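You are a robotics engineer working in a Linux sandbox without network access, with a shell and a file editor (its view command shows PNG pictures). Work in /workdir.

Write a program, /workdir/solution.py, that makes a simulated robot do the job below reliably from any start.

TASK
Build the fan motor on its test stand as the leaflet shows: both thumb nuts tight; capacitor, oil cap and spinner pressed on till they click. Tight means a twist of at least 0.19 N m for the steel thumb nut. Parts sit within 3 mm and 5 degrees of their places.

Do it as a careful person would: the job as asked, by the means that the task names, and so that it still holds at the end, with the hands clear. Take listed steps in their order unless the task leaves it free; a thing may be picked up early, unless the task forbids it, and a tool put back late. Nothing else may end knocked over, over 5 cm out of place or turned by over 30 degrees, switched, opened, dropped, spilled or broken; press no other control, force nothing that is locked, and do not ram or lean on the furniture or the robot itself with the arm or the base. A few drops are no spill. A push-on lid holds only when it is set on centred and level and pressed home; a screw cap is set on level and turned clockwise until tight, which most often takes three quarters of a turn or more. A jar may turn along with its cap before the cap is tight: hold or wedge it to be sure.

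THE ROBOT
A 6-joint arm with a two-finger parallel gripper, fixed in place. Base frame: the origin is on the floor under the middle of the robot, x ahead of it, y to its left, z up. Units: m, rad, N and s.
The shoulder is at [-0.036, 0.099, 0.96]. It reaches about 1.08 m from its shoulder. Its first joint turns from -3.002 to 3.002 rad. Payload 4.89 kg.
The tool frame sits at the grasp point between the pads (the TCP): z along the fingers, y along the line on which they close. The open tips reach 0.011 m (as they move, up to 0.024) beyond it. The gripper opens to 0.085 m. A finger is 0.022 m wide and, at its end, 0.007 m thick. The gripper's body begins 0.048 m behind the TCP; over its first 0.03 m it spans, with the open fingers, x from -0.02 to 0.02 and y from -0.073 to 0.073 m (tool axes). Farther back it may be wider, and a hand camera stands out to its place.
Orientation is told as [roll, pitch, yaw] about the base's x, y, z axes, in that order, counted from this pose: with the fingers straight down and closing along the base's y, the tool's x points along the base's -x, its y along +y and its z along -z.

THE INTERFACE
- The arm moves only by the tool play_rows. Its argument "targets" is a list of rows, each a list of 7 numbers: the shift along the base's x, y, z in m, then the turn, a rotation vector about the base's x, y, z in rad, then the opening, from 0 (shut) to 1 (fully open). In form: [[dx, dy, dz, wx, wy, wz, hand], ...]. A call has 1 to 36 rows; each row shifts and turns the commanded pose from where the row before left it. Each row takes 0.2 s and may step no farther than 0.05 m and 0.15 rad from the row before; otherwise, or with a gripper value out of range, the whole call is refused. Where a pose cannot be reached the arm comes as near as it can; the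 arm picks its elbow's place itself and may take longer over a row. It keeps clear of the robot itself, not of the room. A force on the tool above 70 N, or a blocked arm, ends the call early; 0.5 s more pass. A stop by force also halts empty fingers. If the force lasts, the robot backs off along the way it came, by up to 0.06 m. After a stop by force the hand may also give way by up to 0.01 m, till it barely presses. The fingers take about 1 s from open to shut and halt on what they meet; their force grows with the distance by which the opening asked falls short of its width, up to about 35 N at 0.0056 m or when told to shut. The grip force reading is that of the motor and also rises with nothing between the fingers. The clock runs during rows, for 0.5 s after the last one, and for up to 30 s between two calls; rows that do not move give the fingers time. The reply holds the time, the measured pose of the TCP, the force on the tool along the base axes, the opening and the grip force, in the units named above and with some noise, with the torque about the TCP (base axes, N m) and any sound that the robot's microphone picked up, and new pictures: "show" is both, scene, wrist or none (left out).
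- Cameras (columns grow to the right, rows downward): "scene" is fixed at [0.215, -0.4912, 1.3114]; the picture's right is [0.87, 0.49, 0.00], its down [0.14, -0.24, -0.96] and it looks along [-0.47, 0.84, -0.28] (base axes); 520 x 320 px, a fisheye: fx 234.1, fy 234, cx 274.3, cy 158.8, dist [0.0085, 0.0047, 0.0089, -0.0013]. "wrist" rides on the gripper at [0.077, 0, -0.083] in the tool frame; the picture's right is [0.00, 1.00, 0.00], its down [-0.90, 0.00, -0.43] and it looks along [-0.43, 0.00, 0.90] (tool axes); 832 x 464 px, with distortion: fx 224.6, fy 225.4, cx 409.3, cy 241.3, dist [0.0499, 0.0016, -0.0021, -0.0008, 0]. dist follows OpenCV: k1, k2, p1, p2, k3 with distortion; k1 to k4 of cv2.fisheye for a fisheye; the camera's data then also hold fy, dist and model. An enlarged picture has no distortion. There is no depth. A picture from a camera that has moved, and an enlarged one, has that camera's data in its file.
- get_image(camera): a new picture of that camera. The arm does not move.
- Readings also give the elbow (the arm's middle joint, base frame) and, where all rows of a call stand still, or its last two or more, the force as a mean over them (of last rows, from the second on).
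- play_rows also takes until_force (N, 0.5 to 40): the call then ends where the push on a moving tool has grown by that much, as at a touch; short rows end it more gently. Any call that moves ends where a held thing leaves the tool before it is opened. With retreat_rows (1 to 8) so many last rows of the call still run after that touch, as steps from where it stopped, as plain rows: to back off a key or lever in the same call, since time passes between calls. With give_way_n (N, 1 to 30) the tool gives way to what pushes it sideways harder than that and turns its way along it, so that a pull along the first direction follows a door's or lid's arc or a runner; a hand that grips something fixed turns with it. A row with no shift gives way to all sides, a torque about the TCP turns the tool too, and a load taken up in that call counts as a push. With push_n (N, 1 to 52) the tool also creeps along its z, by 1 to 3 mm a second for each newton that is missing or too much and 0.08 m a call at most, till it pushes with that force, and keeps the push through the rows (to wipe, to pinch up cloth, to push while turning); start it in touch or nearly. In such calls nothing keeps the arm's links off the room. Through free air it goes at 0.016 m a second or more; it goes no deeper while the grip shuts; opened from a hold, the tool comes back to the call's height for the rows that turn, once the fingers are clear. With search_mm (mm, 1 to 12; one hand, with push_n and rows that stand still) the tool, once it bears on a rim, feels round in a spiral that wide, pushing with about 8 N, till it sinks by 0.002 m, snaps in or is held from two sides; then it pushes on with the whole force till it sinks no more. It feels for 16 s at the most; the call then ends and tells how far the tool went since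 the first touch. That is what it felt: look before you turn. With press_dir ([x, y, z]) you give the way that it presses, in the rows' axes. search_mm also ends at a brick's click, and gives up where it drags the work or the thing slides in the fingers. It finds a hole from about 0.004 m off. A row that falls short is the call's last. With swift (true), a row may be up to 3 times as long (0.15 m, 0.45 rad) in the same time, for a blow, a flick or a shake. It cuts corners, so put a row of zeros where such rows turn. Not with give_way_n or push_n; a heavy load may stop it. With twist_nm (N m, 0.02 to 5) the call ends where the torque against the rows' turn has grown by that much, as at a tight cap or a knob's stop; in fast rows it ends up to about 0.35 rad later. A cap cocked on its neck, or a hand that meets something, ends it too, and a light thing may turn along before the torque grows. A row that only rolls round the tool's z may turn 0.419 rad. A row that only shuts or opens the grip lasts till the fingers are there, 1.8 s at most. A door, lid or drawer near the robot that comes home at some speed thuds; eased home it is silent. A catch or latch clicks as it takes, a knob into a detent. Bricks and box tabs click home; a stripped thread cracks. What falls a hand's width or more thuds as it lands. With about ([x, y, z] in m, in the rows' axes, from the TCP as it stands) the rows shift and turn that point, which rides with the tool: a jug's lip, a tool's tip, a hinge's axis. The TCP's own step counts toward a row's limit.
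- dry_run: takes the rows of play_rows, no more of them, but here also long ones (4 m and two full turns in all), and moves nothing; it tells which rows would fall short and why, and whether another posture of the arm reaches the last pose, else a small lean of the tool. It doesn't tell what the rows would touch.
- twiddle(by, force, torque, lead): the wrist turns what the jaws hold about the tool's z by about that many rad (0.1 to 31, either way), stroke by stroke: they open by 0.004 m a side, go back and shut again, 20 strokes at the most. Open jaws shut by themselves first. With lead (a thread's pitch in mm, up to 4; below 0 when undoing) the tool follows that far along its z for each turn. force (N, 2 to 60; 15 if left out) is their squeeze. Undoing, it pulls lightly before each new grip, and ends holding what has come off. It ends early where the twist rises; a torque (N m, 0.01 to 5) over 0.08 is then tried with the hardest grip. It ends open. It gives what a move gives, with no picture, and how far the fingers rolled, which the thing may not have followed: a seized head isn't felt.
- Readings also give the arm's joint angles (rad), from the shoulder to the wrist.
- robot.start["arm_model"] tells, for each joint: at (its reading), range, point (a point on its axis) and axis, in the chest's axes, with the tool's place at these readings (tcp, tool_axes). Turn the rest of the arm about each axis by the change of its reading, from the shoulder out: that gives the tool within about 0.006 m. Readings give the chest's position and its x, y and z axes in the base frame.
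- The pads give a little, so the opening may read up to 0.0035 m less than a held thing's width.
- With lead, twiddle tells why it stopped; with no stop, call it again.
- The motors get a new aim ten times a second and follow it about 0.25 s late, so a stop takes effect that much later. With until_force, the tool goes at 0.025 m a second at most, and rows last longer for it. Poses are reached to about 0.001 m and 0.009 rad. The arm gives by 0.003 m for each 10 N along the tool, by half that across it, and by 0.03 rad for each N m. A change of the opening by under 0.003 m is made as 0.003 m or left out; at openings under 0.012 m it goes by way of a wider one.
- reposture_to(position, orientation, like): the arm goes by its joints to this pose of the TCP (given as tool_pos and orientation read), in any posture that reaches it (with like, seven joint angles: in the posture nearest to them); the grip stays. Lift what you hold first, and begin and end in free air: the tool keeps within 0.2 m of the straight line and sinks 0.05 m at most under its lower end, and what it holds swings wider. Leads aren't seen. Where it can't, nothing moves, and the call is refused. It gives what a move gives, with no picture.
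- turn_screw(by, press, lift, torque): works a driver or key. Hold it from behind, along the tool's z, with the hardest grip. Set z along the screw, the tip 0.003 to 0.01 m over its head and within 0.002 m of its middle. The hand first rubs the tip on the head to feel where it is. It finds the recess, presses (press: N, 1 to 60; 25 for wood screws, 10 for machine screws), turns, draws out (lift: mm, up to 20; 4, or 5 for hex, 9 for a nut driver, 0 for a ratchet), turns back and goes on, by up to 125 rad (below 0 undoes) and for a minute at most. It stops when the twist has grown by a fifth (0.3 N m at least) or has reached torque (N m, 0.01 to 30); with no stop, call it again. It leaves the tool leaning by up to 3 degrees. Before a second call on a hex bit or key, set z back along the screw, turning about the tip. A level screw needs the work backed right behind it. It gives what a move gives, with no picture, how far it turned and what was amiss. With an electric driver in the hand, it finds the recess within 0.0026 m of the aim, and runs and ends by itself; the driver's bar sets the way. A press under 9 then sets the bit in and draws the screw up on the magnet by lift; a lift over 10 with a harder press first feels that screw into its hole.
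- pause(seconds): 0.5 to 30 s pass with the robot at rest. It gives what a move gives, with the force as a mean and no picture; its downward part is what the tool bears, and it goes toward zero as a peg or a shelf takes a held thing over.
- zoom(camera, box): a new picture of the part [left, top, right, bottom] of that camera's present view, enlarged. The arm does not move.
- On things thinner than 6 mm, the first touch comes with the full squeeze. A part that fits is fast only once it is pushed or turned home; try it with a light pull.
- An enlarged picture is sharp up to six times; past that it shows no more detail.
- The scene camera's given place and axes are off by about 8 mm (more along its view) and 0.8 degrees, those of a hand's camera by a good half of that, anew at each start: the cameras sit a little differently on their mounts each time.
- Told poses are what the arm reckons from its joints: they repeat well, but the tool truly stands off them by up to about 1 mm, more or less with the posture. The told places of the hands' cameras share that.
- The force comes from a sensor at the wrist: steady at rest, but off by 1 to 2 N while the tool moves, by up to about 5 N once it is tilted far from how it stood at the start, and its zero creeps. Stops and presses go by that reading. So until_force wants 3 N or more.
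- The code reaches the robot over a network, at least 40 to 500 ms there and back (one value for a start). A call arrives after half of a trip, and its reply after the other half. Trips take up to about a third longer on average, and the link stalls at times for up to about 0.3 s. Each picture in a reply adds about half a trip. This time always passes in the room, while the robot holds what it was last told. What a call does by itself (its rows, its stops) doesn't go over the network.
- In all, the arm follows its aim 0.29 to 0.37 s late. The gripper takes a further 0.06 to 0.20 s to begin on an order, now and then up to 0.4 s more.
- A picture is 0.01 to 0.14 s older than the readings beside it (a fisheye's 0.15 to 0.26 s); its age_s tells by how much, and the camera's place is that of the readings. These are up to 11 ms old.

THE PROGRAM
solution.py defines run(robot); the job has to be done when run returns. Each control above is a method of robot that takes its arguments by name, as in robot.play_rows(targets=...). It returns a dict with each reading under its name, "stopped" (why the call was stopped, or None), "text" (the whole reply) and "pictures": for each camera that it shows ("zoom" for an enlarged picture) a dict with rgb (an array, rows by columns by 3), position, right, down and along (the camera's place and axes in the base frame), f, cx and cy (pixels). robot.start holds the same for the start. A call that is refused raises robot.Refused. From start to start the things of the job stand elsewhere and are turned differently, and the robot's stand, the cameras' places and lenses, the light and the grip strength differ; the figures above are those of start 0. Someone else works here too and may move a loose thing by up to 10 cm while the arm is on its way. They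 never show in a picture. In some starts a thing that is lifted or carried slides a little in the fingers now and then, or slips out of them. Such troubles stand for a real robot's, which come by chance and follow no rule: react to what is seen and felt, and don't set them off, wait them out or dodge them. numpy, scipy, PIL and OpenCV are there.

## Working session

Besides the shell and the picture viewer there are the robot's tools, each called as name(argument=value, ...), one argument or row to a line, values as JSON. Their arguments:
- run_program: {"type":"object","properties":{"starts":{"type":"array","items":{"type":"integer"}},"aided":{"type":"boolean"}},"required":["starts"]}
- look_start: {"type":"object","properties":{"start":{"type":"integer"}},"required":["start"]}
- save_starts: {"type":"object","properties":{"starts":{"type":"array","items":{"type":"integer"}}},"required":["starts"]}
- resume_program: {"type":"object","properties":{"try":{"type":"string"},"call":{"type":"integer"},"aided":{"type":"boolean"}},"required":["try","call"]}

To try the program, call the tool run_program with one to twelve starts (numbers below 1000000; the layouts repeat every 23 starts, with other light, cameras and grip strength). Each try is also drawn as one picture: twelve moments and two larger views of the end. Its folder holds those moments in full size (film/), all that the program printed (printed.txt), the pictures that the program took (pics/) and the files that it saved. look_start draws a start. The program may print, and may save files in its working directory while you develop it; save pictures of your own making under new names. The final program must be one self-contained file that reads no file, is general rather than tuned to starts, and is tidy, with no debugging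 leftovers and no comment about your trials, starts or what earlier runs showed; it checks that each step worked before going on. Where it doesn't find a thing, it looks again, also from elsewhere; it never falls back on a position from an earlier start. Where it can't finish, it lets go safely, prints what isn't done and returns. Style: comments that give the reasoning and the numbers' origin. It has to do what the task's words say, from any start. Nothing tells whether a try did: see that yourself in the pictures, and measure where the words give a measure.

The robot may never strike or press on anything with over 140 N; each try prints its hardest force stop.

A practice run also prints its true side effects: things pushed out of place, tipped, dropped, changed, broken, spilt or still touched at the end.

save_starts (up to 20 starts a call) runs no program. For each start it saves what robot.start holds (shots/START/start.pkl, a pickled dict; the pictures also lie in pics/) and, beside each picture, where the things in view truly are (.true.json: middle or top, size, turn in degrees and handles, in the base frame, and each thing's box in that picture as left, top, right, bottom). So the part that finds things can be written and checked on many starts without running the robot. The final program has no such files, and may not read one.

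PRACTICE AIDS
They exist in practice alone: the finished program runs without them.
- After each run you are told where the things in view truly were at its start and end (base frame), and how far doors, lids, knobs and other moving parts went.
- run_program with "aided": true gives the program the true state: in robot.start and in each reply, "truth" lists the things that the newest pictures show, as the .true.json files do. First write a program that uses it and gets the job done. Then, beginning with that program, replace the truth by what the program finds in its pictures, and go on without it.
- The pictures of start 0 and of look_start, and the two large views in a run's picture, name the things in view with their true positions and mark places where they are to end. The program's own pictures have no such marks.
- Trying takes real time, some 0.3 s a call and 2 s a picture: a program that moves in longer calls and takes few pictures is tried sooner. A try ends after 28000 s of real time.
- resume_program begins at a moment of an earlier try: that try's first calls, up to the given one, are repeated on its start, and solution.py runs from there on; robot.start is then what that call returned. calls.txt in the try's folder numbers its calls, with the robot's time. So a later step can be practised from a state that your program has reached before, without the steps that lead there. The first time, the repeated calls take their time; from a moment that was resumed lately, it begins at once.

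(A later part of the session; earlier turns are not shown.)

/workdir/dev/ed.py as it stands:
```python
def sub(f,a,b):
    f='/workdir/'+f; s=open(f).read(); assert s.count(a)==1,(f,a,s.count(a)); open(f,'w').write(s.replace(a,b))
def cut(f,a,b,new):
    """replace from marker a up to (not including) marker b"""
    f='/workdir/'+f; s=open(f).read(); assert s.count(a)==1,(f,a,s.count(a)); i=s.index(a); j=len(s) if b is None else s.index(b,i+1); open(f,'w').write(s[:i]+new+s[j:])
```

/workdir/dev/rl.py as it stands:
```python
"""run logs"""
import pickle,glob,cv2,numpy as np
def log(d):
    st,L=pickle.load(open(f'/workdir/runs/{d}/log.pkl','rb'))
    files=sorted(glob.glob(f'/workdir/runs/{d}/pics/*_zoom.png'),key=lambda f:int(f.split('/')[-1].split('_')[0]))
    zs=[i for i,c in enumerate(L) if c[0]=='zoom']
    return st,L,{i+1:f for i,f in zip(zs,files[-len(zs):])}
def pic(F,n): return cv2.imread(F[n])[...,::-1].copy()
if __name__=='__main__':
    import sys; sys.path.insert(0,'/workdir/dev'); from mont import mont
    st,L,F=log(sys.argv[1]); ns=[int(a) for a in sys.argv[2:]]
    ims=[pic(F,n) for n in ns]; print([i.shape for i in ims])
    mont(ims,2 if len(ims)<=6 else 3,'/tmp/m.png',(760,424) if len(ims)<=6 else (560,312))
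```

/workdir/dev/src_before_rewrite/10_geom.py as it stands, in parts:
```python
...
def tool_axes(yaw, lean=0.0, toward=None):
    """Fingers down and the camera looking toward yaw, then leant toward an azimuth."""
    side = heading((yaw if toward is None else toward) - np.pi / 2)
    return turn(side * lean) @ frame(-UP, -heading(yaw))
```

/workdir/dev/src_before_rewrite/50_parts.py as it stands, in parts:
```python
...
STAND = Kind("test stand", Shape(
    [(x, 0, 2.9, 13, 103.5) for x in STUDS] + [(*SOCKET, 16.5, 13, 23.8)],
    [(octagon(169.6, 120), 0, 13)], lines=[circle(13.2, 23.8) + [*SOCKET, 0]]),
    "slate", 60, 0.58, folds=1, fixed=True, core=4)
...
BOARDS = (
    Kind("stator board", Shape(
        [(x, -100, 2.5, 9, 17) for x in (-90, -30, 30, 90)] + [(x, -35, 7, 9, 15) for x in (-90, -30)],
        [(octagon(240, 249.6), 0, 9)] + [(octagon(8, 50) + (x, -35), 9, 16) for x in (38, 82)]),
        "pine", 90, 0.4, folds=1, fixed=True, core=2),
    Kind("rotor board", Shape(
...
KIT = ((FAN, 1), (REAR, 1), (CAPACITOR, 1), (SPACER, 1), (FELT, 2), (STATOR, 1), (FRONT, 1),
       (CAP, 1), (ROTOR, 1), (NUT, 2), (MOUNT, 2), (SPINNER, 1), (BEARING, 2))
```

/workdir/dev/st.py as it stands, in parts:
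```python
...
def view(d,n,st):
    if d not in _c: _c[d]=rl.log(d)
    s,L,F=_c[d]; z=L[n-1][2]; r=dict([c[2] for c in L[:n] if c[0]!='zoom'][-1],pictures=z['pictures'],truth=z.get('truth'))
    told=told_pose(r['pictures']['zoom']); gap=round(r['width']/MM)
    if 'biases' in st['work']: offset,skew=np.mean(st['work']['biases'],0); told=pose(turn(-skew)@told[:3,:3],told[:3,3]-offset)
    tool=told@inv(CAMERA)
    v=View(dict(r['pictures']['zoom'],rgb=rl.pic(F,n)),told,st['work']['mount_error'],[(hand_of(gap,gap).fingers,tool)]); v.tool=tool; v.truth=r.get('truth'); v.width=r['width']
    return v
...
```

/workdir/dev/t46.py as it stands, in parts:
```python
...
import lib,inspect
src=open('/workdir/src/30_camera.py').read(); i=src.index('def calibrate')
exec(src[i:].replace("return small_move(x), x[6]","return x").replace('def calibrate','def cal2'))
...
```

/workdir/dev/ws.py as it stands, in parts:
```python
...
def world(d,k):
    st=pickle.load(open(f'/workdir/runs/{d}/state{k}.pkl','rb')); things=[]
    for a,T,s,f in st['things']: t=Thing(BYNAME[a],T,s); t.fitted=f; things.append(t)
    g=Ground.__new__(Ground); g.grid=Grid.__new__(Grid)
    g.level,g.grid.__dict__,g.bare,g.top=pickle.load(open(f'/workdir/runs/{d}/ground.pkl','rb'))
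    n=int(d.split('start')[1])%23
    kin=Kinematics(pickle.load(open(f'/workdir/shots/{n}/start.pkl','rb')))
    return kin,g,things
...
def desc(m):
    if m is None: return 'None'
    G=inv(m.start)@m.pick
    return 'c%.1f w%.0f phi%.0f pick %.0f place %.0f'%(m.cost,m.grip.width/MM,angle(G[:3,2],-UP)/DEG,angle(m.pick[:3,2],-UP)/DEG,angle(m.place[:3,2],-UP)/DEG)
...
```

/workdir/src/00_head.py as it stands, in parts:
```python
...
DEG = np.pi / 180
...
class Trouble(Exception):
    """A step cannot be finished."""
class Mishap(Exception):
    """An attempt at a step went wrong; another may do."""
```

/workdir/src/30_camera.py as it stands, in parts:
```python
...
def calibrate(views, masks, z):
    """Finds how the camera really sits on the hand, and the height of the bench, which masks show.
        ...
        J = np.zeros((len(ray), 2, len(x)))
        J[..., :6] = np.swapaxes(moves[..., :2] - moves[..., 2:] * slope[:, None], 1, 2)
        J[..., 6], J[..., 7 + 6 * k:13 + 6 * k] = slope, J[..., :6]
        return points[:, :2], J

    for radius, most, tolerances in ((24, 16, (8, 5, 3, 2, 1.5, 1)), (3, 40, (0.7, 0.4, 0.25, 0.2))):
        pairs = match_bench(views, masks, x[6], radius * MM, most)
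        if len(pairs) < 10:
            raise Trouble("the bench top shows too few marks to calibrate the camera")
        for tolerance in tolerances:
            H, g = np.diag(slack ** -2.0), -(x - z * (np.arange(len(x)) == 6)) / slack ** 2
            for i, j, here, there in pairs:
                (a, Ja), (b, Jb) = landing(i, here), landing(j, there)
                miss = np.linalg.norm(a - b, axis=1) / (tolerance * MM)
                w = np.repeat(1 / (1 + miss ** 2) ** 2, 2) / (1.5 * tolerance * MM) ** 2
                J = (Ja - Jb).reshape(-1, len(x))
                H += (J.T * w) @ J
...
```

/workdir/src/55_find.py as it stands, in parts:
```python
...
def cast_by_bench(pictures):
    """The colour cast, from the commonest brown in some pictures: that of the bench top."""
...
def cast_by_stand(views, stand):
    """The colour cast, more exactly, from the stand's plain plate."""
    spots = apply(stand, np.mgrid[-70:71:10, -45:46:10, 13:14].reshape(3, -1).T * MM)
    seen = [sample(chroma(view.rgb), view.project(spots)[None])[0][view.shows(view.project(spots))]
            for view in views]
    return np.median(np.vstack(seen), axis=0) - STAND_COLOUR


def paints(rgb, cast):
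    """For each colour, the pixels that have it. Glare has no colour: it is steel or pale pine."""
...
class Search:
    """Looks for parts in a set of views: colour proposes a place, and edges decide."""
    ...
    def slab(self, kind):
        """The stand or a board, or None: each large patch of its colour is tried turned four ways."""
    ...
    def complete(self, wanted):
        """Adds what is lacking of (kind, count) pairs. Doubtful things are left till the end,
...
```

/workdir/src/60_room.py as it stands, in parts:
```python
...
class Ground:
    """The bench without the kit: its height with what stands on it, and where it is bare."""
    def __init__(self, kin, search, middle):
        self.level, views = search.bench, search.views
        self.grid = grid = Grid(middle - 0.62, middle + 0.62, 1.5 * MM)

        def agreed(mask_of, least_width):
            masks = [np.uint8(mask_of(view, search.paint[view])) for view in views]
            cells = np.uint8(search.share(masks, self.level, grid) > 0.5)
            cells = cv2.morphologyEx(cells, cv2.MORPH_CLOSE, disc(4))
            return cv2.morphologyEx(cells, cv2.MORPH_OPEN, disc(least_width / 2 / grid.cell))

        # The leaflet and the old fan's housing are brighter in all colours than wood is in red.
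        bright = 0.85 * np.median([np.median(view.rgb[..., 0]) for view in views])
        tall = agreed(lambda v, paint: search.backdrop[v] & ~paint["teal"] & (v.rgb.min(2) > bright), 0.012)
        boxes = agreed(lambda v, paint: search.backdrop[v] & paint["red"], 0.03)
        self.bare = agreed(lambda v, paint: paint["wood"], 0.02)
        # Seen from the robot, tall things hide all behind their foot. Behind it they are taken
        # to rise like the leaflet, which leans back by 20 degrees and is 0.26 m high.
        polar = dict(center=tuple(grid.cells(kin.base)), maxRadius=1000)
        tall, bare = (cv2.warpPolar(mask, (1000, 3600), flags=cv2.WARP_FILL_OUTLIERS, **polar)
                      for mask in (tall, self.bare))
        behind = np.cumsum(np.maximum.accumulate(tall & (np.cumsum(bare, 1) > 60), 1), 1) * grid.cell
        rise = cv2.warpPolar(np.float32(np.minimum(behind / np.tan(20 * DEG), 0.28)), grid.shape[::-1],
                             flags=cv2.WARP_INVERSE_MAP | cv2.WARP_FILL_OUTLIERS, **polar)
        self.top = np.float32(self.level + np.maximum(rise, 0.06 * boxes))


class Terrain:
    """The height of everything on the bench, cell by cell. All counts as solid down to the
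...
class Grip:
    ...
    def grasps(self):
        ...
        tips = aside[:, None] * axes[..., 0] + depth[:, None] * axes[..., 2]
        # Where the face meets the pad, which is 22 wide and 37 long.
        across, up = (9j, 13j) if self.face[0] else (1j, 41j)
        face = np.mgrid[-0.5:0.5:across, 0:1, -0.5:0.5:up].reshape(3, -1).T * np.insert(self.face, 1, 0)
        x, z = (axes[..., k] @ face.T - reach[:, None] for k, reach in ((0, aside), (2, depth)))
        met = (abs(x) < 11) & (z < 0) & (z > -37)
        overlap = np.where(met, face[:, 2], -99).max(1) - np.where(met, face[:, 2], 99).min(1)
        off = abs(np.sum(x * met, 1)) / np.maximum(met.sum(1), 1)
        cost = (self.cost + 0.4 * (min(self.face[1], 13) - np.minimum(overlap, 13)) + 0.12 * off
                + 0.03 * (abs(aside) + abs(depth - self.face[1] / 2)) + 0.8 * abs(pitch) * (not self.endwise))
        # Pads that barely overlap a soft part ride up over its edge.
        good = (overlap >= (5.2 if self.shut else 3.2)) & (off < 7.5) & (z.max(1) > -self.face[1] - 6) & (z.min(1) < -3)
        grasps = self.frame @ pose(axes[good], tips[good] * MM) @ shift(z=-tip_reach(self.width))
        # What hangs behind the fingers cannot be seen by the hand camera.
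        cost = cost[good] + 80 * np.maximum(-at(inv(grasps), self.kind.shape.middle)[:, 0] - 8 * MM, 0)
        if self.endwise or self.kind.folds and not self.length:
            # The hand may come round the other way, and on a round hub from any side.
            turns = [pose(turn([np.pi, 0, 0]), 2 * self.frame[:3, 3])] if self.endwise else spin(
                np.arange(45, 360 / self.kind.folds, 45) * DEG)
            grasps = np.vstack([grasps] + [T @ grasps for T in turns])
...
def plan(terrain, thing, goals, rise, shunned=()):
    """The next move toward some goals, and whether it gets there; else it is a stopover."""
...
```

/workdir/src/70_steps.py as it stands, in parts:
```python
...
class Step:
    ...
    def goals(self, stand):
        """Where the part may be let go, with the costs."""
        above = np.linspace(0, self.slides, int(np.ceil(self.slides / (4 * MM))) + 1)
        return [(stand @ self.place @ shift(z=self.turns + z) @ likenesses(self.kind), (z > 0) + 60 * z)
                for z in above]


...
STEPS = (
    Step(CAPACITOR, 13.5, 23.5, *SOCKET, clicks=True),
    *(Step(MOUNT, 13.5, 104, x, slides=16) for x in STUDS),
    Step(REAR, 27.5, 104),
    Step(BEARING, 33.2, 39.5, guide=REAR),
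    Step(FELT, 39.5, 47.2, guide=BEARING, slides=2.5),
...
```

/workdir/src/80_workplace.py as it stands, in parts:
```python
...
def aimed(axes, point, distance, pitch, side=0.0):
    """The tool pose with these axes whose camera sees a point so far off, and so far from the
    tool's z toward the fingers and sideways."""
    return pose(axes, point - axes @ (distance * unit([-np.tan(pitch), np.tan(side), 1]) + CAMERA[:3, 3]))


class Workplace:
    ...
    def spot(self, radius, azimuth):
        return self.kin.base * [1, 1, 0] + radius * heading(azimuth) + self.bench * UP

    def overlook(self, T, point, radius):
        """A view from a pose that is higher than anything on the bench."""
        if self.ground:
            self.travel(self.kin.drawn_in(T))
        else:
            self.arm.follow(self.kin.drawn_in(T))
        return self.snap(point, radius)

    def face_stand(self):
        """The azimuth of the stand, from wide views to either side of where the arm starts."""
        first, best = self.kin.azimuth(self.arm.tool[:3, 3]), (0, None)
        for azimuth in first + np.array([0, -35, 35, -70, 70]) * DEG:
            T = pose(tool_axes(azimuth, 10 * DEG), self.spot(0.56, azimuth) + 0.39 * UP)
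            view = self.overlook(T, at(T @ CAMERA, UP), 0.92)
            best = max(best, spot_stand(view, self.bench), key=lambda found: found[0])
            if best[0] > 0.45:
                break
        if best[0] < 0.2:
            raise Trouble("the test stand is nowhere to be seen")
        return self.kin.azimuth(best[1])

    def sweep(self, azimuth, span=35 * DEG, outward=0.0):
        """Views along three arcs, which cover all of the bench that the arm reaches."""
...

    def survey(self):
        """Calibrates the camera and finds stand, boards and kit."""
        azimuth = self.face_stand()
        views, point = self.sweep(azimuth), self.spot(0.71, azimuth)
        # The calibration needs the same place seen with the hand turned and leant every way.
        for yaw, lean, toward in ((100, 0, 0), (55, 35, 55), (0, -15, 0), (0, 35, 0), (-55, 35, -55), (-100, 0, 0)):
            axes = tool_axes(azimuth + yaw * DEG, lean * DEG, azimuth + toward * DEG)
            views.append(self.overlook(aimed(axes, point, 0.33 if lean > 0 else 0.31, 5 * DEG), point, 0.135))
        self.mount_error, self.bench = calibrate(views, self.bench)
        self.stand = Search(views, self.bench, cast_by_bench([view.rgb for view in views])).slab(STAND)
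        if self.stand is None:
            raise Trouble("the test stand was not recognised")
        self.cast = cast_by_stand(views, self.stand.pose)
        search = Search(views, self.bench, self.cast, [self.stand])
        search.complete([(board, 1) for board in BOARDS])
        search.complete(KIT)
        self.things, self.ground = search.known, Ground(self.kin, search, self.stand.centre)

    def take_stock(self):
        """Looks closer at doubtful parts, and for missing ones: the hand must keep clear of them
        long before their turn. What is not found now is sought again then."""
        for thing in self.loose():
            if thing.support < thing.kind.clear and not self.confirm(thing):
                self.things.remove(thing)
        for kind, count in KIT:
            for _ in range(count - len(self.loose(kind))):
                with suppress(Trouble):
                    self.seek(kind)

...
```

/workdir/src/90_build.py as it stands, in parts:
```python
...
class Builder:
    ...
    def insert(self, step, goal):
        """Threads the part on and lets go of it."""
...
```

```bash
cd /workdir; python3 - <<'EOF'
import sys; sys.path.insert(0,'dev')
from ed import *
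sub('src/60_room.py','''        cost = (self.cost + 0.4 * (min(self.face[1], 13) - np.minimum(overlap, 13)) + 0.12 * off
''','''        cost = (self.cost + 0.4 * (min(self.face[1], 13) - np.minimum(overlap, 13)) + np.interp(off, [0, 7.5, 10], [0, 0.9, 4])
''')
sub('src/60_room.py','(off < 7.5)','(off < 10)')
sub('src/60_room.py','''        behind = np.cumsum(np.maximum.accumulate(tall & (np.cumsum(bare, 1) > 60), 1), 1) * grid.cell
''','''        behind = np.maximum.accumulate(tall & (np.cumsum(bare, 1) > 60), 1)
        # The leaflet's dark drawings leave gaps of up to 6 degrees.
        behind = np.cumsum(cv2.morphologyEx(behind, cv2.MORPH_CLOSE, np.ones((61, 1))), 1) * grid.cell
''')
cut('src/80_workplace.py','    def survey(self):','    def take_stock(self):','''    def calibration_views(self, point, azimuth):
        """Views of one place with the hand turned and leant every way."""
        poses = [aimed(tool_axes(azimuth + yaw * DEG, lean * DEG, azimuth + toward * DEG),
                       point, 0.33 if lean > 0 else 0.31, 5 * DEG) for yaw, lean, toward in (
            (100, 0, 0), (55, 35, 55), (0, -15, 0), (0, 35, 0), (-55, 35, -55), (-100, 0, 0))]
        return [self.overlook(T, point, 0.135) for T in poses]

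    def survey(self):
        """Calibrates the camera and finds stand, boards and kit; if need be, anew from other places."""
        for aside in np.array([0, 6, -6]) * DEG:
            with suppress(Mishap):
                azimuth = self.face_stand() + aside
                views = self.sweep(azimuth) + self.calibration_views(self.spot(0.71, azimuth), azimuth)
                cast = cast_by_bench([view.rgb for view in views])
                mount_error, bench = calibrate(views, [paints(v.rgb, cast)["bench"] for v in views], self.bench)
                self.stand = Search(views, bench, cast).slab(STAND)
                if self.stand:
                    break
        else:
            raise Trouble("the test stand was not found")
        self.mount_error, self.bench, self.cast = mount_error, bench, cast_by_stand(views, self.stand.pose)
        search = Search(views, self.bench, self.cast, [self.stand])
        search.complete([(board, 1) for board in BOARDS])
        search.complete(KIT)
        self.things, self.ground = search.known, Ground(self.kin, search, self.stand.centre)

''')
sub('src/80_workplace.py','''            raise Trouble("the test stand is nowhere to be seen")''','''            raise Mishap("the test stand is nowhere to be seen")''')
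sub('src/30_camera.py','raise Trouble("the bench top shows','raise Mishap("the bench top shows')
EOF
sed -n '/def survey/,/def take_stock/p' src/80_workplace.py | tail -8; cd dev; export OMP_NUM_THREADS=1 OPENBLAS_NUM_THREADS=1; cat > t44.py <<'EOF'
from ws import *
d,k=sys.argv[1],int(sys.argv[2]); kin,g,things=world(d,k); step=STEPS[k]
for th in [t for t in things if t.kind is step.kind and not t.fitted]:
  for a in range(3):
    t0=time.time(); ter=Terrain(kin,g,[t for t in things if t is not th]); m,direct=plan(ter,th,step.goals(things[0].pose),step.rise-step.turns+.008); print(desc(m),direct,'t%.0f'%(time.time()-t0))
    if direct: break
    th.pose=m.goal
EOF
python3 t44.py 024_start19 9; cd ..; ./tr.sh 024_start3 0 3
```

```text
            raise Trouble("the test stand was not found")
        self.mount_error, self.bench, self.cast = mount_error, bench, cast_by_stand(views, self.stand.pose)
        search = Search(views, self.bench, self.cast, [self.stand])
        search.complete([(board, 1) for board in BOARDS])
        search.complete(KIT)
        self.things, self.ground = search.known, Ground(self.kin, search, self.stand.centre)

    def take_stock(self):
c8.4 w24 phi40 pick 40 place 40 True t6
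STEP 0 capacitor at call 62
 #69 confirm capacitor True s0.64 [342.91 710.55 781.3] tilt89.8 yaw29.9
 #76 hold still- s0.73/0.73 moved [-0.18 0.14 -0.19] [0.17 0.06 -0.01]
 #77 take c7.0 w26.0/25.7 ff31 phi62 pick28 place62 goal [64. -40. 13.5] tilt0.0 yaw30.0 last look s0.77
 #81 hold still0.16 s0.36/0.41 moved [2.79 0.23 -1.53] [0.19 -0.15 -0.11]
 #85 t175 u3.5 [64.19 -39.97 27.34] F [0.9 1.2 4.6] Tz0.20 w25.7 T5
 #86 t177 push_=7.3 [64.31 -39.99 27.26] F [0.8 1.4 7.] Tz0.20 w25.7 
 #107 t217 push_=7.3 [66.98 -39.63 27.46] F [0. 0.6 6.5] Tz0.21 w25.7  (x22)
 #108 insert raised Mishap('capacitor: it does not go on')
 #114 t231 u3.5 [516.43 -18.37 4.63] F [-0.4 0.9 2.8] Tz0.13 w25.7 T9
 #116 set_down [777.59 198.91 764.35] tilt0.0 yaw-59.7
 #123 confirm capacitor True s0.82 [773.74 204.71 759.78] tilt0.0 yaw1.1
 #130 hold still- s0.73/0.73 moved [-0.35 0.14 0.26] [0.28 -0.31 -0.06]
 #131 take c0.4 w26.0/26.0 ff31 phi0 pick0 place0 goal [64. -40. 13.5] tilt0.0 yaw90.0 last look s0.87
 #140 t281 u12 [63.93 -39.28 15.39] F [-0.7 -0.3 1.4] Tz0.03 w26.0 T9
 #141 t284 u30 [64.01 -39.61 13.79] F [-5.5 -4.7 23.7] Tz-0.01 w26.0 heard: snap 
 #150 seat capacitor 0.4 s0.76 [64.07 -39.97 13.86] tilt0.3 yaw89.7
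 #150 fit DONE capacitor t299 mem477 cpu11
STEP 1 rubber mount at call 150
 #156 confirm rubber mount True s0.89 [410.32 722.27 759.29] tilt0.0 yaw0.8 |[0.7 -0.3 0.7] tilt 0 (est 0)
 #164 hold still- s0.59/0.59 moved [-0.41 0.1 -0.16] [-0.02 -0.1 0.17] |[-0.4 1. 0.4] tilt 0 (est 0)
 #165 take c10.8 w18.0/16.4 ff12 phi32 pick32 place32 goal [-36. -0. 13.5] tilt0.0 yaw90.0 last look s0.73
 #174 t376 u3.5 [-35.8 0.16 90.88] F [-0.8 -0.2 -0.5] Tz0.07 w18.0 T4
 #175 t378 push_=2.6 [-35.82 0.22 90.88] F [-0.7 -3. 2.8] Tz0.06 w18.0 
 #177 t382 push_=2.6 [-36.36 1.02 89.07] F [-1.7 -0.4 -1.4] Tz-0.01 w18.0  (x3)
 #190 seat rubber mount 0.3 s0.80 [-36.62 0.15 13.81] tilt0.8 yaw90.0 |[-0.2 -0.1 0.5] tilt 0 (est 1)
 #190 fit DONE rubber mount t420 mem477 cpu32
STEP 2 rubber mount at call 190
 #196 confirm rubber mount True s0.79 [167.25 707.31 767.77] tilt90.9 yaw-46.3 |[-0.1 -0.3 0.3] tilt 90 (est 91)
 #203 hold still- s0.55/0.55 moved [-0.27 0.09 -0.15] [-0.22 -0.68 0.18] |[-0.5 -0.9 0.1] tilt 90 (est 90)
 #204 take c8.7 w18.0/15.5 ff10 phi56 pick34 place30 goal [518.22 -15.93 3.81] tilt25.0 yaw52.7 last look s0.76
 #212 set_down [780.63 198.13 762.57] tilt25.0 yaw0.5
 #219 confirm rubber mount True s0.87 [781.22 197.92 759.24] tilt0.0 yaw-0.6 |[-0.2 0.1 0.8] tilt 0 (est 0)
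 #226 hold still- s0.72/0.72 moved [-0.3 0.19 -0.12] [-0.36 -0. -0.08] |[-1.2 -0.5 0.5] tilt 2 (est 0)
 #227 take c7.1 w18.0/15.5 ff10 phi32 pick32 place32 goal [36. 0. 13.5] tilt0.0 yaw-105.0 last look s0.95
 #231 hold still0.21 s0.67/0.71 moved [0.88 0.02 1.27] [0.05 0.7 0.02] |[0.2 0.8 1.1] tilt 2 (est 1)
 #232 fit_stand v1 s0.73 [0.03 -0.88 0.] tilt0.0 yaw0.2
 #236 t528 u3.5 [35.92 -0.53 90.85] F [0.9 0.3 3.1] Tz-0.01 w16.4 T4
 #237 t530 push_=6.8 [35.8 -0.42 90.85] F [1.6 -1.6 8.3] Tz0.01 w16.4 
 #239 t533 push_=6.8 [36.01 -0.32 86.45] F [1.2 -2.2 4.2] Tz0.02 w16.4  (x3)
 #240 t536 u3.5 [35.81 -0.33 81.75] F [1.2 -0.4 2.] Tz0.01 w16.4 T9
 #241 t537 u3.5 [35.81 -0.33 82.15] F [1.1 -0.4 2.9] Tz-0.01 w16.4 T2
 #242 t539 push_=6.8 [35.65 -0.07 80.45] F [0.1 -3.8 4.8] Tz0.04 w16.4 
 #244 t545 u3.5 [35.95 -0.45 67.39] F [1.5 -0.2 2.6] Tz0.00 w16.4 T18
 #245 t546 u3.5 [35.87 -0.39 67.19] F [1.4 -0.4 2.5] Tz0.03 w16.4 T4
 #246 t548 push_=6.8 [35.59 -0.19 65.5] F [2. -2.7 4.9] Tz0.03 w16.4 
 #248 t551 u3.5 [35.52 -0.37 60.69] F [0.8 -0.5 2.4] Tz0.04 w16.4 T7
 #249 t553 u3.5 [35.73 -0.41 59.79] F [1.1 -0.2 2.2] Tz0.02 w16.4 T5
 #250 t555 push_=6.8 [35.82 -0.03 57.72] F [0.4 -3.3 4.7] Tz0.04 w16.4 
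 #253 t569 u3.5 [35.66 -0.49 13.59] F [1.2 0.6 3.2] Tz0.02 w16.4 T21
 #263 seat rubber mount 0.4 s0.88 [35.5 0.42 13.88] tilt0.7 yaw-105.0 |[-0. 0.1 0.4] tilt 0 (est 1)
 #263 fit DONE rubber mount t589 mem477 cpu22
STEP 3 red bracket at call 263
 #269 confirm red bracket True s0.71 [268.28 733.93 772.76] tilt11.5 yaw39.1 |[0.4 0.4 0.5] tilt 11 (est 11)
 #276 hold still- s0.71/0.71 moved [0.09 0.05 0.15] [0.05 -0.19 0.31] |[0.1 -0.6 0.6] tilt 11 (est 12)
 #277 take c5.0 w24.0/23.9 ff31 phi0 pick11 place0 goal [-0. 0. 27.5] tilt0.0 yaw180.0 last look s0.72
 #278 t624 [-216.82 -98.57 117.13] F [-0.6 -1.1 -0.1] Tz0.02 w0.0 stopped in row 4: the held thing left the tool; the commanded pose is 
 #280 insert raised Mishap('red bracket: it slipped out of the fingers')
 #286 confirm red bracket False s0.71 [269.36 733.54 876.84] tilt11.5 yaw39.3 |[-1.6 1.8 -103.6] tilt 11 (est 12) cpu13
 #304 confirm red bracket True s0.72 [267.96 735.13 772.82] tilt11.0 yaw38.8 |[-0.4 0.2 0.4] tilt 11 (est 11)
 #304 seek red bracket
 #311 hold still- s0.73/0.73 moved [0.08 0.08 0.08] [0.06 -0.06 -0.43] |[-0.4 0.8 0.5] tilt 11 (est 11)
 #312 take c5.4 w24.0/23.9 ff31 phi0 pick11 place0 goal [-0. 0. 27.5] tilt0.0 yaw180.0 last look s0.72
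 #316 hold still0.23 s0.77/0.77 moved [0.01 0.02 0.99] [-0.28 -0.01 -3.74] |[-0.3 0.5 0.9] tilt 0 (est 0)
 #323 t745 u3.5 [-0.48 0.59 27.45] F [-0.1 0.2 1.2] Tz0.01 w23.9 T8
 #333 seat red bracket 0.1 s0.65 [-0.34 0.39 27.58] tilt0.3 yaw-179.9 |[0.5 0.5 0.7] tilt 0 (est 0)
 #333 fit DONE red bracket t762 mem477 cpu42
```

```bash
cd /workdir; ./tr.sh 024_start5 10 12; grep -h -o "heard[^;]*" runs/02[34]*/trace.txt | cut -c1-40 | sort | uniq -c
```

```text
STEP 10 thumb nut at call 528
 #534 confirm thumb nut True s0.92 [720.31 223.85 769.49] tilt0.0 yaw2.5 |[-0.3 -0.8 -1.] tilt 0 (est 0)
 #541 hold still- s0.89/0.89 moved [-0.09 0.13 -0.13] [-0.09 0.03 0.] |[-0.5 0.1 -0.1] tilt 0 (est 0)
 #542 take c0.3 w25.0/24.5 ff24 phi0 pick0 place0 goal [-36. 0. 96.3] tilt0.0 yaw-0.0 last look s0.84
 #544 t1288 [76.33 -19.86 176.56] F [0.8 -0.7 -0.5] Tz-0.01 w0.0 heard: thud stopped in row 12: the held thing left the tool; the commanded pose is
 #546 insert raised Mishap('thumb nut: it slipped out of the fingers')
 #553 confirm thumb nut False s0.92 [535.01 429.32 936.92] tilt0.2 yaw-26.6 |[43. -18.3 -175.4] tilt 54 (est 0)
 #571 confirm thumb nut True s0.74 [573.66 404.88 766.02] tilt54.4 yaw-7.2 |[0.1 -0.4 -0.5] tilt 54 (est 54)
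 #571 seek thumb nut cpu10
 #579 hold still- s0.75/0.75 moved [0.24 0.17 0.07] [-0.39 0.03 -0.36] |[-0.2 -0.8 -0.4] tilt 54 (est 54)
 #580 take c6.9 w25.0/24.7 ff24 phi12 pick43 place12 goal [-36. 0. 96.3] tilt0.0 yaw30.0 last look s0.83
 #588 t1383 u3.5 [-36.43 -0.6 97.26] F [1.2 -1.5 -0.1] Tz0.03 w24.5 T16
 #589 t1385 u3.5 [-36.41 -0.5 97.28] F [1.3 -1.6 -0.2] Tz0.05 w24.5 T3
 #598 fit_rotor tip [-1.2 -0.36 149.49] s0.48 |[-0.2 0.1 0.2] tilt 0 (est 1)
 #598 seat thumb nut 5.6 s0.77 [-36.14 -0.36 96.57] tilt0.2 yaw30.0 |[0.2 -0.3 -0.4] tilt 0 (est 0)
 #598 stroke 120 deg, lean 25
 #604 t1418 twist=0.22 [-34.78 -3.37 99.46] F [-0.3 -4. -0.5] Tz-0.07 w24.5 
 #672 t1626 twist=0.22 [-35.29 -2.73 100.] F [2.1 0.3 -0.5] Tz-0.03 w24.0  (x18)
 #676 t1639 twist=0.22 [-35.44 -1.73 100.32] F [2.6 -1.8 -0.5] Tz-0.19 w24.5 TWIST16
 #681 t1654 twist=0.22 [-35.96 -1.55 100.79] F [3. -0.5 -0.4] Tz-0.24 w24.0 TWIST16
 #686 t1668 twist=0.22 [-35.62 -1.31 99.72] F [3.6 -0.8 0.] Tz-0.15 w24.5 TWIST14
 #690 screw True
 #697 fit_rotor tip [-1.36 -0.21 149.32] s0.49 |[0.2 -0.9 0.3] tilt 0 (est 1)
 #697 seat thumb nut -0.5 s0.70 [-36.15 -0.38 90.53] tilt0.3 yaw30.0 |[-0.5 -0.4 -0.4] tilt 0 (est 0)
 #697 fit DONE thumb nut t1690 mem509 cpu21
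STEP 11 thumb nut at call 697
 #702 confirm thumb nut True s0.83 [627.68 343.32 769.23] tilt0.0 yaw-9.0 |[-0.7 -0.3 -0.7] tilt 0 (est 0)
 #709 hold still- s0.86/0.86 moved [0.17 0.14 -0.01] [0.17 -0.15 0.] |[-0.6 -0.7 0.2] tilt 0 (est 0)
 #710 take c0.2 w25.0/24.7 ff24 phi0 pick0 place0 goal [36. 0. 96.3] tilt0.0 yaw15.0 last look s0.77
 #717 t1731 u3.5 [36.18 0.04 96.7] F [0.9 -1.3 0.3] Tz0.00 w24.7 T16
 #726 fit_rotor tip [-1.39 -0.19 149.55] s0.47 |[-0. -0.8 0.1] tilt 0 (est 1)
 #726 seat thumb nut 5.5 s0.83 [35.94 -0.11 96.54] tilt0.5 yaw15.0 |[0. -0.6 -0.4] tilt 0 (est 1)
 #726 stroke 120 deg, lean 25
 #732 t1764 twist=0.22 [35.08 1.02 99.73] F [-4.2 -7.4 -0.5] Tz0.06 w24.5 
 #800 t1973 twist=0.22 [35.09 1.22 99.] F [3.4 -5.6 -0.1] Tz0.12 w24.0  (x18)
 #804 t1983 twist=0.22 [34.48 -1.3 99.89] F [0.8 0.9 -0.9] Tz-0.08 w24.0 TWIST4
 #809 t1996 twist=0.22 [33.94 -3.34 100.03] F [-0.5 0. -0.7] Tz-0.01 w24.5 TWIST2
 #814 t2013 twist=0.22 [34.59 1.78 99.43] F [2.5 0.4 -0.2] Tz0.19 w24.0 
 #818 t2023 twist=0.22 [34.71 -2.47 99.6] F [0.2 0. 0.2] Tz-0.06 w24.5 TWIST2
 #823 t2041 twist=0.22 [34.62 2.17 99.67] F [2.2 -1. 0.1] Tz0.15 w24.0 
 #827 t2054 twist=0.22 [34.61 1.92 99.73] F [0.2 -2.5 -0.2] Tz0.16 w24.5 
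 #831 t2063 twist=0.22 [34.45 -2.85 99.71] F [-0.9 -1.7 0.5] Tz-0.02 w24.0 TWIST2
 #836 screw False
 #843 fit_rotor tip [-1.06 -0.28 150.77] s0.48 |[0. -0.8 -1.1] tilt 0 (est 1)
 #843 seat thumb nut -0.1 s0.75 [35.97 -0.5 90.88] tilt0.3 yaw15.1 |[0.1 -0.5 -0.7] tilt 0 (est 0)
 #843 stroke 120 deg, lean 25
 #849 t2106 twist=0.22 [34.98 1.07 99.19] F [0.2 -2.8 0.] Tz0.07 w24.5 
 #853 t2115 twist=0.22 [34.69 -2.42 99.54] F [-1.3 0. 0.3] Tz-0.06 w24.5 TWIST3
 #858 t2133 twist=0.22 [34.65 1.64 99.48] F [-1.4 -1.3 0.3] Tz-0.01 w24.5 
 #862 t2143 twist=0.22 [34.65 -2.15 99.79] F [-0.1 -1.3 0.2] Tz0.01 w24.5 TWIST3
 #867 t2161 twist=0.22 [34.87 1.54 99.71] F [0. -1.5 0.5] Tz0.06 w24.5 
 #871 t2170 twist=0.22 [34.32 -2.41 99.79] F [-1.5 1.9 -0.6] Tz0.04 w24.5 TWIST3
 #876 t2188 twist=0.22 [34.73 1.19 99.42] F [2.3 -1.3 0.3] Tz0.06 w24.5 
 #880 t2198 twist=0.22 [34.69 -2.35 99.39] F [0.2 -0.8 -0.3] Tz0.02 w24.5 TWIST4
 #885 t2211 twist=0.22 [34.21 -2.51 99.79] F [0.2 -0.8 -0.3] Tz0.02 w24.5 TWIST3
 #890 screw False
 #897 fit_rotor tip [-1.33 -0.06 150.43] s0.47 |[0. -0.9 -0.8] tilt 0 (est 1)
 #897 seat thumb nut -0.5 s0.81 [35.95 -0.16 90.54] tilt0.3 yaw15.0 |[0. -0.5 -0.4] tilt 0 (est 0)
 #897 stroke 120 deg, lean 25
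 #903 t2250 twist=0.22 [34.14 -2.64 100.34] F [-0.8 0. 1.1] Tz0.01 w24.5 TWIST3
 #908 t2268 twist=0.22 [34.76 1.67 99.34] F [-4.5 -1.2 0.1] Tz0.12 w24.7 
 #912 t2279 twist=0.22 [34.6 -1.63 99.33] F [-0.3 -0.9 0.5] Tz0.02 w24.5 TWIST4
 #917 t2292 twist=0.22 [34.49 -1.82 99.72] F [-2.3 0.4 -0.9] Tz0.05 w24.5 TWIST4
 #922 t2309 twist=0.22 [34.44 2.53 99.64] F [-0.8 -0.8 0.2] Tz0.05 w24.7 
 #926 t2318 twist=0.22 [33.86 -2.33 99.73] F [-0.6 1.2 -1.1] Tz0.03 w24.5 TWIST4
 #931 t2332 twist=0.22 [33.55 -2.65 99.49] F [0.7 0.6 -0.6] Tz0.06 w24.5 TWIST4
 #936 t2350 twist=0.22 [35.04 1.65 99.61] F [-0.7 -1.1 -0.1] Tz0.11 w24.7 
 #940 t2360 twist=0.22 [34.17 -1.83 99.79] F [0.3 2.7 0.2] Tz-0.02 w24.5 TWIST4
 #945 screw False
 #951 confirm thumb nut True s0.79 [514.93 469.72 850.84] tilt0.0 yaw-22.9 |[0.1 -0.7 -0.3] tilt 0 (est 0)
 #958 hold still- s0.69/0.69 moved [-0.2 0.18 -0.17] [-0.07 -0.11 0.09] |[-0.2 -0.5 -0.5] tilt 0 (est 0)
 #959 t2399 u15 [35.76 -1.12 94.25] F [-2.7 -2.2 6.1] Tz0.09 w24.5 T4
 #961 take raised Mishap('thumb nut: it does not come free')
 #967 fit_rotor tip [-1.45 -0.05 149.79] s0.48 |[0. -0.4 -0.2] tilt 0 (est 1)
 #967 seat thumb nut -0.6 s0.80 [35.82 -0.03 90.42] tilt0.5 yaw15.0 |[-0.6 -0.9 -0.3] tilt 0 (est 0)
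 #967 stroke 120 deg, lean 32
 #973 t2427 twist=0.22 [34.74 -2.65 99.44] F [-1.6 1.1 -0.4] Tz-0.09 w24.7 TWIST2
 #978 t2442 twist=0.22 [33.78 -2.71 99.93] F [-0.6 -0.8 -0.3] Tz0.02 w24.5 TWIST5
 #983 t2458 twist=0.22 [33.76 2.48 99.87] F [1.6 0.5 0.] Tz0.13 w24.7 
 #987 t2468 twist=0.22 [33.99 -2.48 100.18] F [-0.5 -0.7 -0.2] Tz-0.14 w24.0 TWIST4
 #992 t2482 twist=0.22 [34.24 -2.56 99.97] F [-0.5 1.3 -0.6] Tz-0.17 w24.0 TWIST4
 #997 t2496 twist=0.22 [33.84 -2.75 100.37] F [-0.6 0.4 0.5] Tz-0.18 w24.5 TWIST4
 #1001 screw True
 #1008 fit_rotor tip [-1.31 -0.05 149.78] s0.49 |[-0.3 -0.2 -0.1] tilt 0 (est 1)
 #1008 seat thumb nut -0.6 s0.77 [35.98 -0.05 90.44] tilt0.7 yaw15.0 |[-0.9 -0.7 -0.3] tilt 0 (est 1)
 #1008 fit DONE thumb nut t2518 mem509 cpu11
STEP 12 bearing at call 1008
 #1014 confirm bearing True s0.86 [258.7 577.59 769.61] tilt0.0 yaw10.8 |[0.3 -0.6 -0.6] tilt 0 (est 0)
 #1021 hold still- s0.82/0.82 moved [-0.13 0.2 -0.08] [-0.29 -0.19 -0.5] |[-0.2 -0.2 -0.7] tilt 0 (est 0)
 #1022 take c5.5 w15.6/15.1 ff24 phi0 pick0 place0 goal [0. 0. 91.] tilt0.0 yaw180.0 last look s0.93
 #1023 t2548 [-233.14 -72.57 161.72] F [1.3 -0.9 -0.3] Tz-0.02 w0.0 heard: thud stopped in row 6: the held thing left the tool; the commanded pose is 
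 #1025 insert raised Mishap('bearing: it slipped out of the fingers')
 #1032 confirm bearing False s0.86 [258.31 577.34 922.07] tilt0.1 yaw56.5 |[0.7 -1.3 -153.1] tilt 0 (est 0)
 #1050 confirm bearing True s0.91 [259.08 576.98 769.45] tilt0.0 yaw-0.2 |[-0.1 -1. -0.4] tilt 0 (est 0)
 #1050 seek bearing
 #1057 hold still- s0.83/0.83 moved [-0.02 0.16 -0.05] [-0.02 -0.02 -0.44] |[-0.2 -1. -0.5] tilt 0 (est 0)
 #1058 take c5.6 w15.6/15.1 ff24 phi0 pick0 place0 goal [0. 0. 91.] tilt0.0 yaw180.0 last look s0.93
 #1062 fit_stand v1 s0.78 [-0.85 -0.47 -0.] tilt0.0 yaw0.1
 #1067 t2642 u3.5 [-0.06 0.54 111.93] F [1.2 -1.4 0.4] Tz0.02 w15.1 T33
 #1068 t2643 u3.5 [-0.04 0.68 111.93] F [1.2 -1.4 0.4] Tz0.02 w15.1 T4
 #1069 t2645 push_=3.8 [0.22 0.79 111.93] F [0.7 -1.1 2.9] Tz0.02 w15.1 
 #1073 t2653 push_=3.8 [1.29 -0.41 107.13] F [-0.3 -0.1 1.] Tz0.03 w15.1  (x5)
 #1074 t2658 u3.5 [0.98 -0.3 96.63] F [0.8 -0.6 0.3] Tz0.01 w15.1 T16
 #1075 t2659 u3.5 [0.9 -0.36 96.63] F [1. -0.9 0.5] Tz0.01 w15.1 T4
 #1076 t2661 push_=3.8 [0.97 0.2 96.63] F [0.3 -1.5 2.9] Tz0.00 w15.1 
 #1081 t2671 push_=3.8 [0.97 -1.13 96.76] F [-6.3 -4. 5.] Tz0.02 w15.1  (x6)
 #1083 t2674 u3.5 [0.71 -0.44 96.82] F [0.4 -0.8 0.7] Tz-0.01 w15.1 T4
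 #1084 t2676 push_=3.8 [0.85 -0.39 96.82] F [-0.3 -1. 4.8] Tz0.00 w15.1 
 #1091 t2691 push_=3.8 [-0.41 -1. 93.93] F [3.4 1.8 1.3] Tz-0.02 w15.1  (x8)
 #1093 t2694 u3.5 [-0.03 -0.96 90.73] F [1.4 -0.5 0.5] Tz0.00 w15.1 T5
 #1102 fit_rotor tip [-0.4 0.1 149.02] s0.60 |[-0.5 -1.1 0.6] tilt 0 (est 0)
 #1102 seat bearing -0.9 s0.79 [0.06 -0.42 90.12] tilt0.2 yaw-180.0 |[-0.2 -0.6 0.5] tilt 0 (est 0)
 #1102 fit DONE bearing t2711 mem509 cpu10
     13 heard: snap 
      2 heard: snap stopped in row 10: the force
      1 heard: snap stopped in row 8: the force 
      4 heard: snap stopped in row 9: the force 
      1 heard: thud stopped in row 10: the held 
      1 heard: thud stopped in row 12: the held 
      2 heard: thud stopped in row 6: the held t
```

```bash
cd /workdir; for d in runs/02[34]*; do echo $d $(grep "take c" $d/trace.txt | grep -o "ff[0-9]*" | sort | uniq -c | sort -rn | head -1); done; cd dev; python3 - <<'EOF'
import rl,numpy as np
np.set_printoptions(precision=3,suppress=True,linewidth=200)
st,L,F=rl.log('024_start5')
for n in list(range(668,690))+list(range(796,816))+list(range(984,1001)):
    nm,kw,r=L[n-1]
    if nm=='zoom': continue
    rows=np.array(kw['targets']); print(n,len(rows),'turn%.0f'%np.degrees(rows[:,5].sum()),'h%.2f'%rows[-1,6],kw.get('twist_nm',''),np.array(r['wrist_torque']),np.array(r['force']),'w%.1f'%(r['width']*1e3),r['finger_force'],(r['stopped'] or '')[:150])
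for n in (697,843,897,967,1008):
    print(n,[(t['centre'],t.get('turn')) for t in L[n-1][2]['truth'] if 'nut' in t['name']])
print(L[803][2]['text'])
EOF
```

```text
runs/023_start0 10 ff35
runs/023_start1 1 ff9
runs/023_start15 12 ff30
runs/023_start4 10 ff42
runs/024_start1 9 ff39
runs/024_start19 6 ff28
runs/024_start2
runs/024_start3 11 ff31
runs/024_start5 14 ff24
668 16 turn-120 h0.00 0.22 [ 0.02  0.14 -0.07] [-1.2 -1.7 -0.6] w24.0 24.0 
669 2 turn0 h0.38  [-0.01  0.14 -0.08] [ 1.2 -0.6 -0.7] w32.4 0.0 
670 17 turn120 h0.38  [0.26 0.24 0.08] [ 1.7 -2.1  0. ] w32.4 0.0 
671 2 turn0 h0.00  [0.35 0.21 0.13] [ 0.5  0.  -0.1] w24.0 23.8 
672 16 turn-120 h0.00 0.22 [-0.03  0.12 -0.03] [ 2.1  0.3 -0.5] w24.0 23.7 
673 2 turn0 h0.38  [-0.05  0.1  -0.06] [ 0.9  0.  -0.5] w32.4 0.1 
674 17 turn120 h0.38  [0.28 0.23 0.1 ] [ 1.6 -2.2  0. ] w32.4 0.2 
675 2 turn0 h0.00  [0.33 0.23 0.12] [ 1.3 -1.6  0.1] w24.0 23.5 
676 16 turn-120 h0.00 0.22 [ 0.    0.14 -0.19] [ 2.6 -1.8 -0.5] w24.5 23.8 stopped in row 16: the torque grew by the amount asked; the commanded pose is now the measured one
677 1 turn-5 h0.00  [0.03 0.17 0.17] [ 4.4 -0.5  1.4] w24.7 24.1 
678 2 turn0 h0.38  [ 0.02  0.17 -0.09] [ 1.4 -0.7 -0.8] w31.7 0.1 
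679 17 turn120 h0.38  [0.2  0.19 0.07] [ 1.3 -1.6 -0.1] w31.7 0.1 
680 2 turn0 h0.00  [0.27 0.25 0.09] [ 1.9 -4.7 -0.1] w24.7 23.9 
681 16 turn-120 h0.00 0.22 [ 0.02  0.14 -0.24] [ 3.  -0.5 -0.4] w24.0 23.8 stopped in row 16: the torque grew by the amount asked; the commanded pose is now the measured one
682 1 turn-5 h0.00  [0.08 0.19 0.19] [3.8 1.3 1.4] w24.5 23.6 
683 2 turn0 h0.38  [ 0.01  0.25 -0.13] [ 2.  -0.4 -0.1] w31.7 0.0 
684 17 turn119 h0.38  [0.26 0.26 0.1 ] [ 1.6 -2.1  0.5] w31.7 0.0 
685 2 turn0 h0.00  [0.1  0.27 0.11] [ 2.9 -4.6  0.8] w24.5 23.6 
686 16 turn-120 h0.00 0.22 [ 0.15  0.24 -0.15] [ 3.6 -0.8  0. ] w24.5 23.9 stopped in row 14: the torque grew by the amount asked; the commanded pose is now the measured one
687 4 turn-29 h0.00  [-0.02  0.24  0.16] [ 4.2  1.6 -0.7] w24.5 23.6 
688 2 turn0 h0.38  [ 0.    0.22 -0.11] [ 1.8 -0.4 -0.5] w31.7 0.0 
689 2 turn0 h0.38  [ 0.01  0.2  -0.11] [ 1.6 -0.5 -0.6] w31.7 0.1 
796 16 turn-120 h0.00 0.22 [0.23 0.19 0.09] [ 1.9 -2.2 -0.1] w24.0 24.4 
797 2 turn0 h0.38  [0.22 0.18 0.07] [ 1.2 -1.8 -0.1] w32.4 0.0 
798 17 turn120 h0.38  [ 0.06  0.07 -0.01] [ 0.3 -0.8 -0.7] w32.4 0.0 
799 2 turn0 h0.00  [0.07 0.04 0.  ] [ 0.6 -2.  -0.6] w24.0 23.6 
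800 16 turn-120 h0.00 0.22 [0.17 0.08 0.12] [ 3.4 -5.6 -0.1] w24.0 23.3 
801 2 turn0 h0.38  [0.27 0.14 0.06] [ 1.  -2.  -0.3] w32.4 0.1 
802 17 turn120 h0.38  [ 0.    0.11 -0.01] [ 0.8 -0.5 -0.8] w32.4 0.1 
803 2 turn0 h0.00  [ 0.04  0.07 -0.02] [-0.3  1.3 -1. ] w24.0 23.7 
804 16 turn-120 h0.00 0.22 [-0.01  0.12 -0.08] [ 0.8  0.9 -0.9] w24.0 23.9 stopped in row 4: the torque grew by the amount asked; the commanded pose is now the measured one
805 13 turn-96 h0.00  [ 0.23 -0.03  0.26] [-0.6 -2.2 -0.5] w24.5 23.3 
806 2 turn0 h0.38  [0.2  0.09 0.04] [ 0.5 -1.3 -0.5] w32.4 0.1 
807 17 turn120 h0.38  [-0.04  0.07  0.03] [ 0.2 -0.2 -1.1] w32.4 0.1 
808 2 turn0 h0.00  [ 0.25  0.2  -0.07] [-0.4  2.9 -0.2] w24.5 24.0 
809 16 turn-120 h0.00 0.22 [ 0.08  0.15 -0.01] [-0.5  0.  -0.7] w24.5 23.9 stopped in row 2: the torque grew by the amount asked; the commanded pose is now the measured one
810 16 turn-119 h0.00  [ 0.19 -0.08  0.23] [-1.3 -1.1  0.1] w24.5 23.7 
811 2 turn0 h0.38  [0.18 0.01 0.  ] [ 0.  -1.3 -0.2] w32.4 0.1 
812 17 turn120 h0.38  [-0.03  0.06  0.03] [ 0.3 -0.1 -0.5] w32.4 0.0 
813 2 turn0 h0.00  [ 0.06  0.1  -0.02] [ 0.1  1.6 -0.7] w24.5 23.7 
814 16 turn-120 h0.00 0.22 [ 0.24 -0.11  0.19] [ 2.5  0.4 -0.2] w24.0 23.8 
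815 2 turn0 h0.38  [0.21 0.04 0.01] [ 0.2 -1.6 -0.1] w32.4 0.1 
984 2 turn0 h0.38  [0.15 0.03 0.  ] [ 0.1 -1.1 -0.2] w31.9 0.3 
985 17 turn120 h0.38  [-0.03  0.05  0.03] [ 0.1 -0.3 -0.9] w31.9 0.1 
986 2 turn0 h0.00  [ 0.07  0.13 -0.01] [ 0.9 -1.5 -0.9] w24.7 23.6 
987 16 turn-120 h0.00 0.22 [-0.1  -0.04 -0.14] [-0.5 -0.7 -0.2] w24.0 23.3 stopped in row 4: the torque grew by the amount asked; the commanded pose is now the measured one
988 14 turn-101 h0.00  [ 0.2  -0.07  0.08] [ 0.8 -1.1  0. ] w24.7 24.5 
989 2 turn0 h0.38  [ 0.22  0.03 -0.02] [-0.1 -1.8 -0.2] w31.9 0.1 
990 17 turn119 h0.38  [-0.06  0.02  0.05] [ 0.   0.  -0.8] w31.9 0.0 
991 2 turn0 h0.00  [-0.04  0.03  0.08] [-1.1  2.4 -0.4] w24.7 23.8 
992 16 turn-120 h0.00 0.22 [-0.05  0.04 -0.17] [-0.5  1.3 -0.6] w24.0 23.8 stopped in row 4: the torque grew by the amount asked; the commanded pose is now the measured one
993 14 turn-101 h0.00  [ 0.18 -0.05  0.13] [-1.  -3.6 -0.2] w24.7 23.7 
994 2 turn0 h0.38  [0.2  0.08 0.02] [ 0.4 -1.8  0.1] w31.9 0.0 
995 17 turn120 h0.38  [-0.02  0.06  0.  ] [ 0.5 -0.1 -0.3] w31.9 0.0 
996 2 turn0 h0.00  [ 0.06  0.11 -0.03] [-0.7  2.  -0.3] w24.7 24.1 
997 16 turn-120 h0.00 0.22 [ 0.06  0.05 -0.18] [-0.6  0.4  0.5] w24.5 22.8 stopped in row 4: the torque grew by the amount asked; the commanded pose is now the measured one
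998 14 turn-100 h0.00  [ 0.26 -0.12  0.09] [ 1.1 -0.5 -0.1] w24.7 24.2 
999 2 turn0 h0.38  [ 0.2  -0.01 -0.04] [-0.3 -1.8 -0.1] w31.9 0.1 
1000 2 turn0 h0.38  [ 0.19 -0.01 -0.04] [-0.3 -1.6 -0.2] w31.9 0.0 
697 [([0.627, 0.343, 0.778], None), ([0.457, 0.513, 0.86], None)]
843 [([0.515, 0.469, 0.86], None), ([0.458, 0.513, 0.86], None)]
897 [([0.515, 0.469, 0.86], None), ([0.458, 0.513, 0.86], None)]
967 [([0.514, 0.468, 0.86], None), ([0.458, 0.513, 0.86], None)]
1008 [([0.514, 0.468, 0.86], None), ([0.458, 0.513, 0.86], None)]
clock: 1983.4
tool_pos: [0.5234, 0.4693, 0.8824]
orientation: [0.0, 0.433, -0.023]
force: [0.8, 0.9, -0.9]
wrist_torque: [-0.01, 0.12, -0.08]
width: 0.024
finger_force: 23.9
joint angles: [0.506, 0.677, 0.0, 1.292, 1.592, 1.358, 0.489]
elbow: [0.2888, 0.1349, 1.2909]
joints allow a turn about the tool's z of: [2.443, -3.491]
chest position: [0.0001, -0.0001, 0.9602]
chest axes: [[1.0, -0.0001, 0.0], [0.0001, 1.0, 0.0001], [0.0, -0.0001, 1.0]]
stopped in row 4: the torque grew by the amount asked; the commanded pose is now the measured one
```

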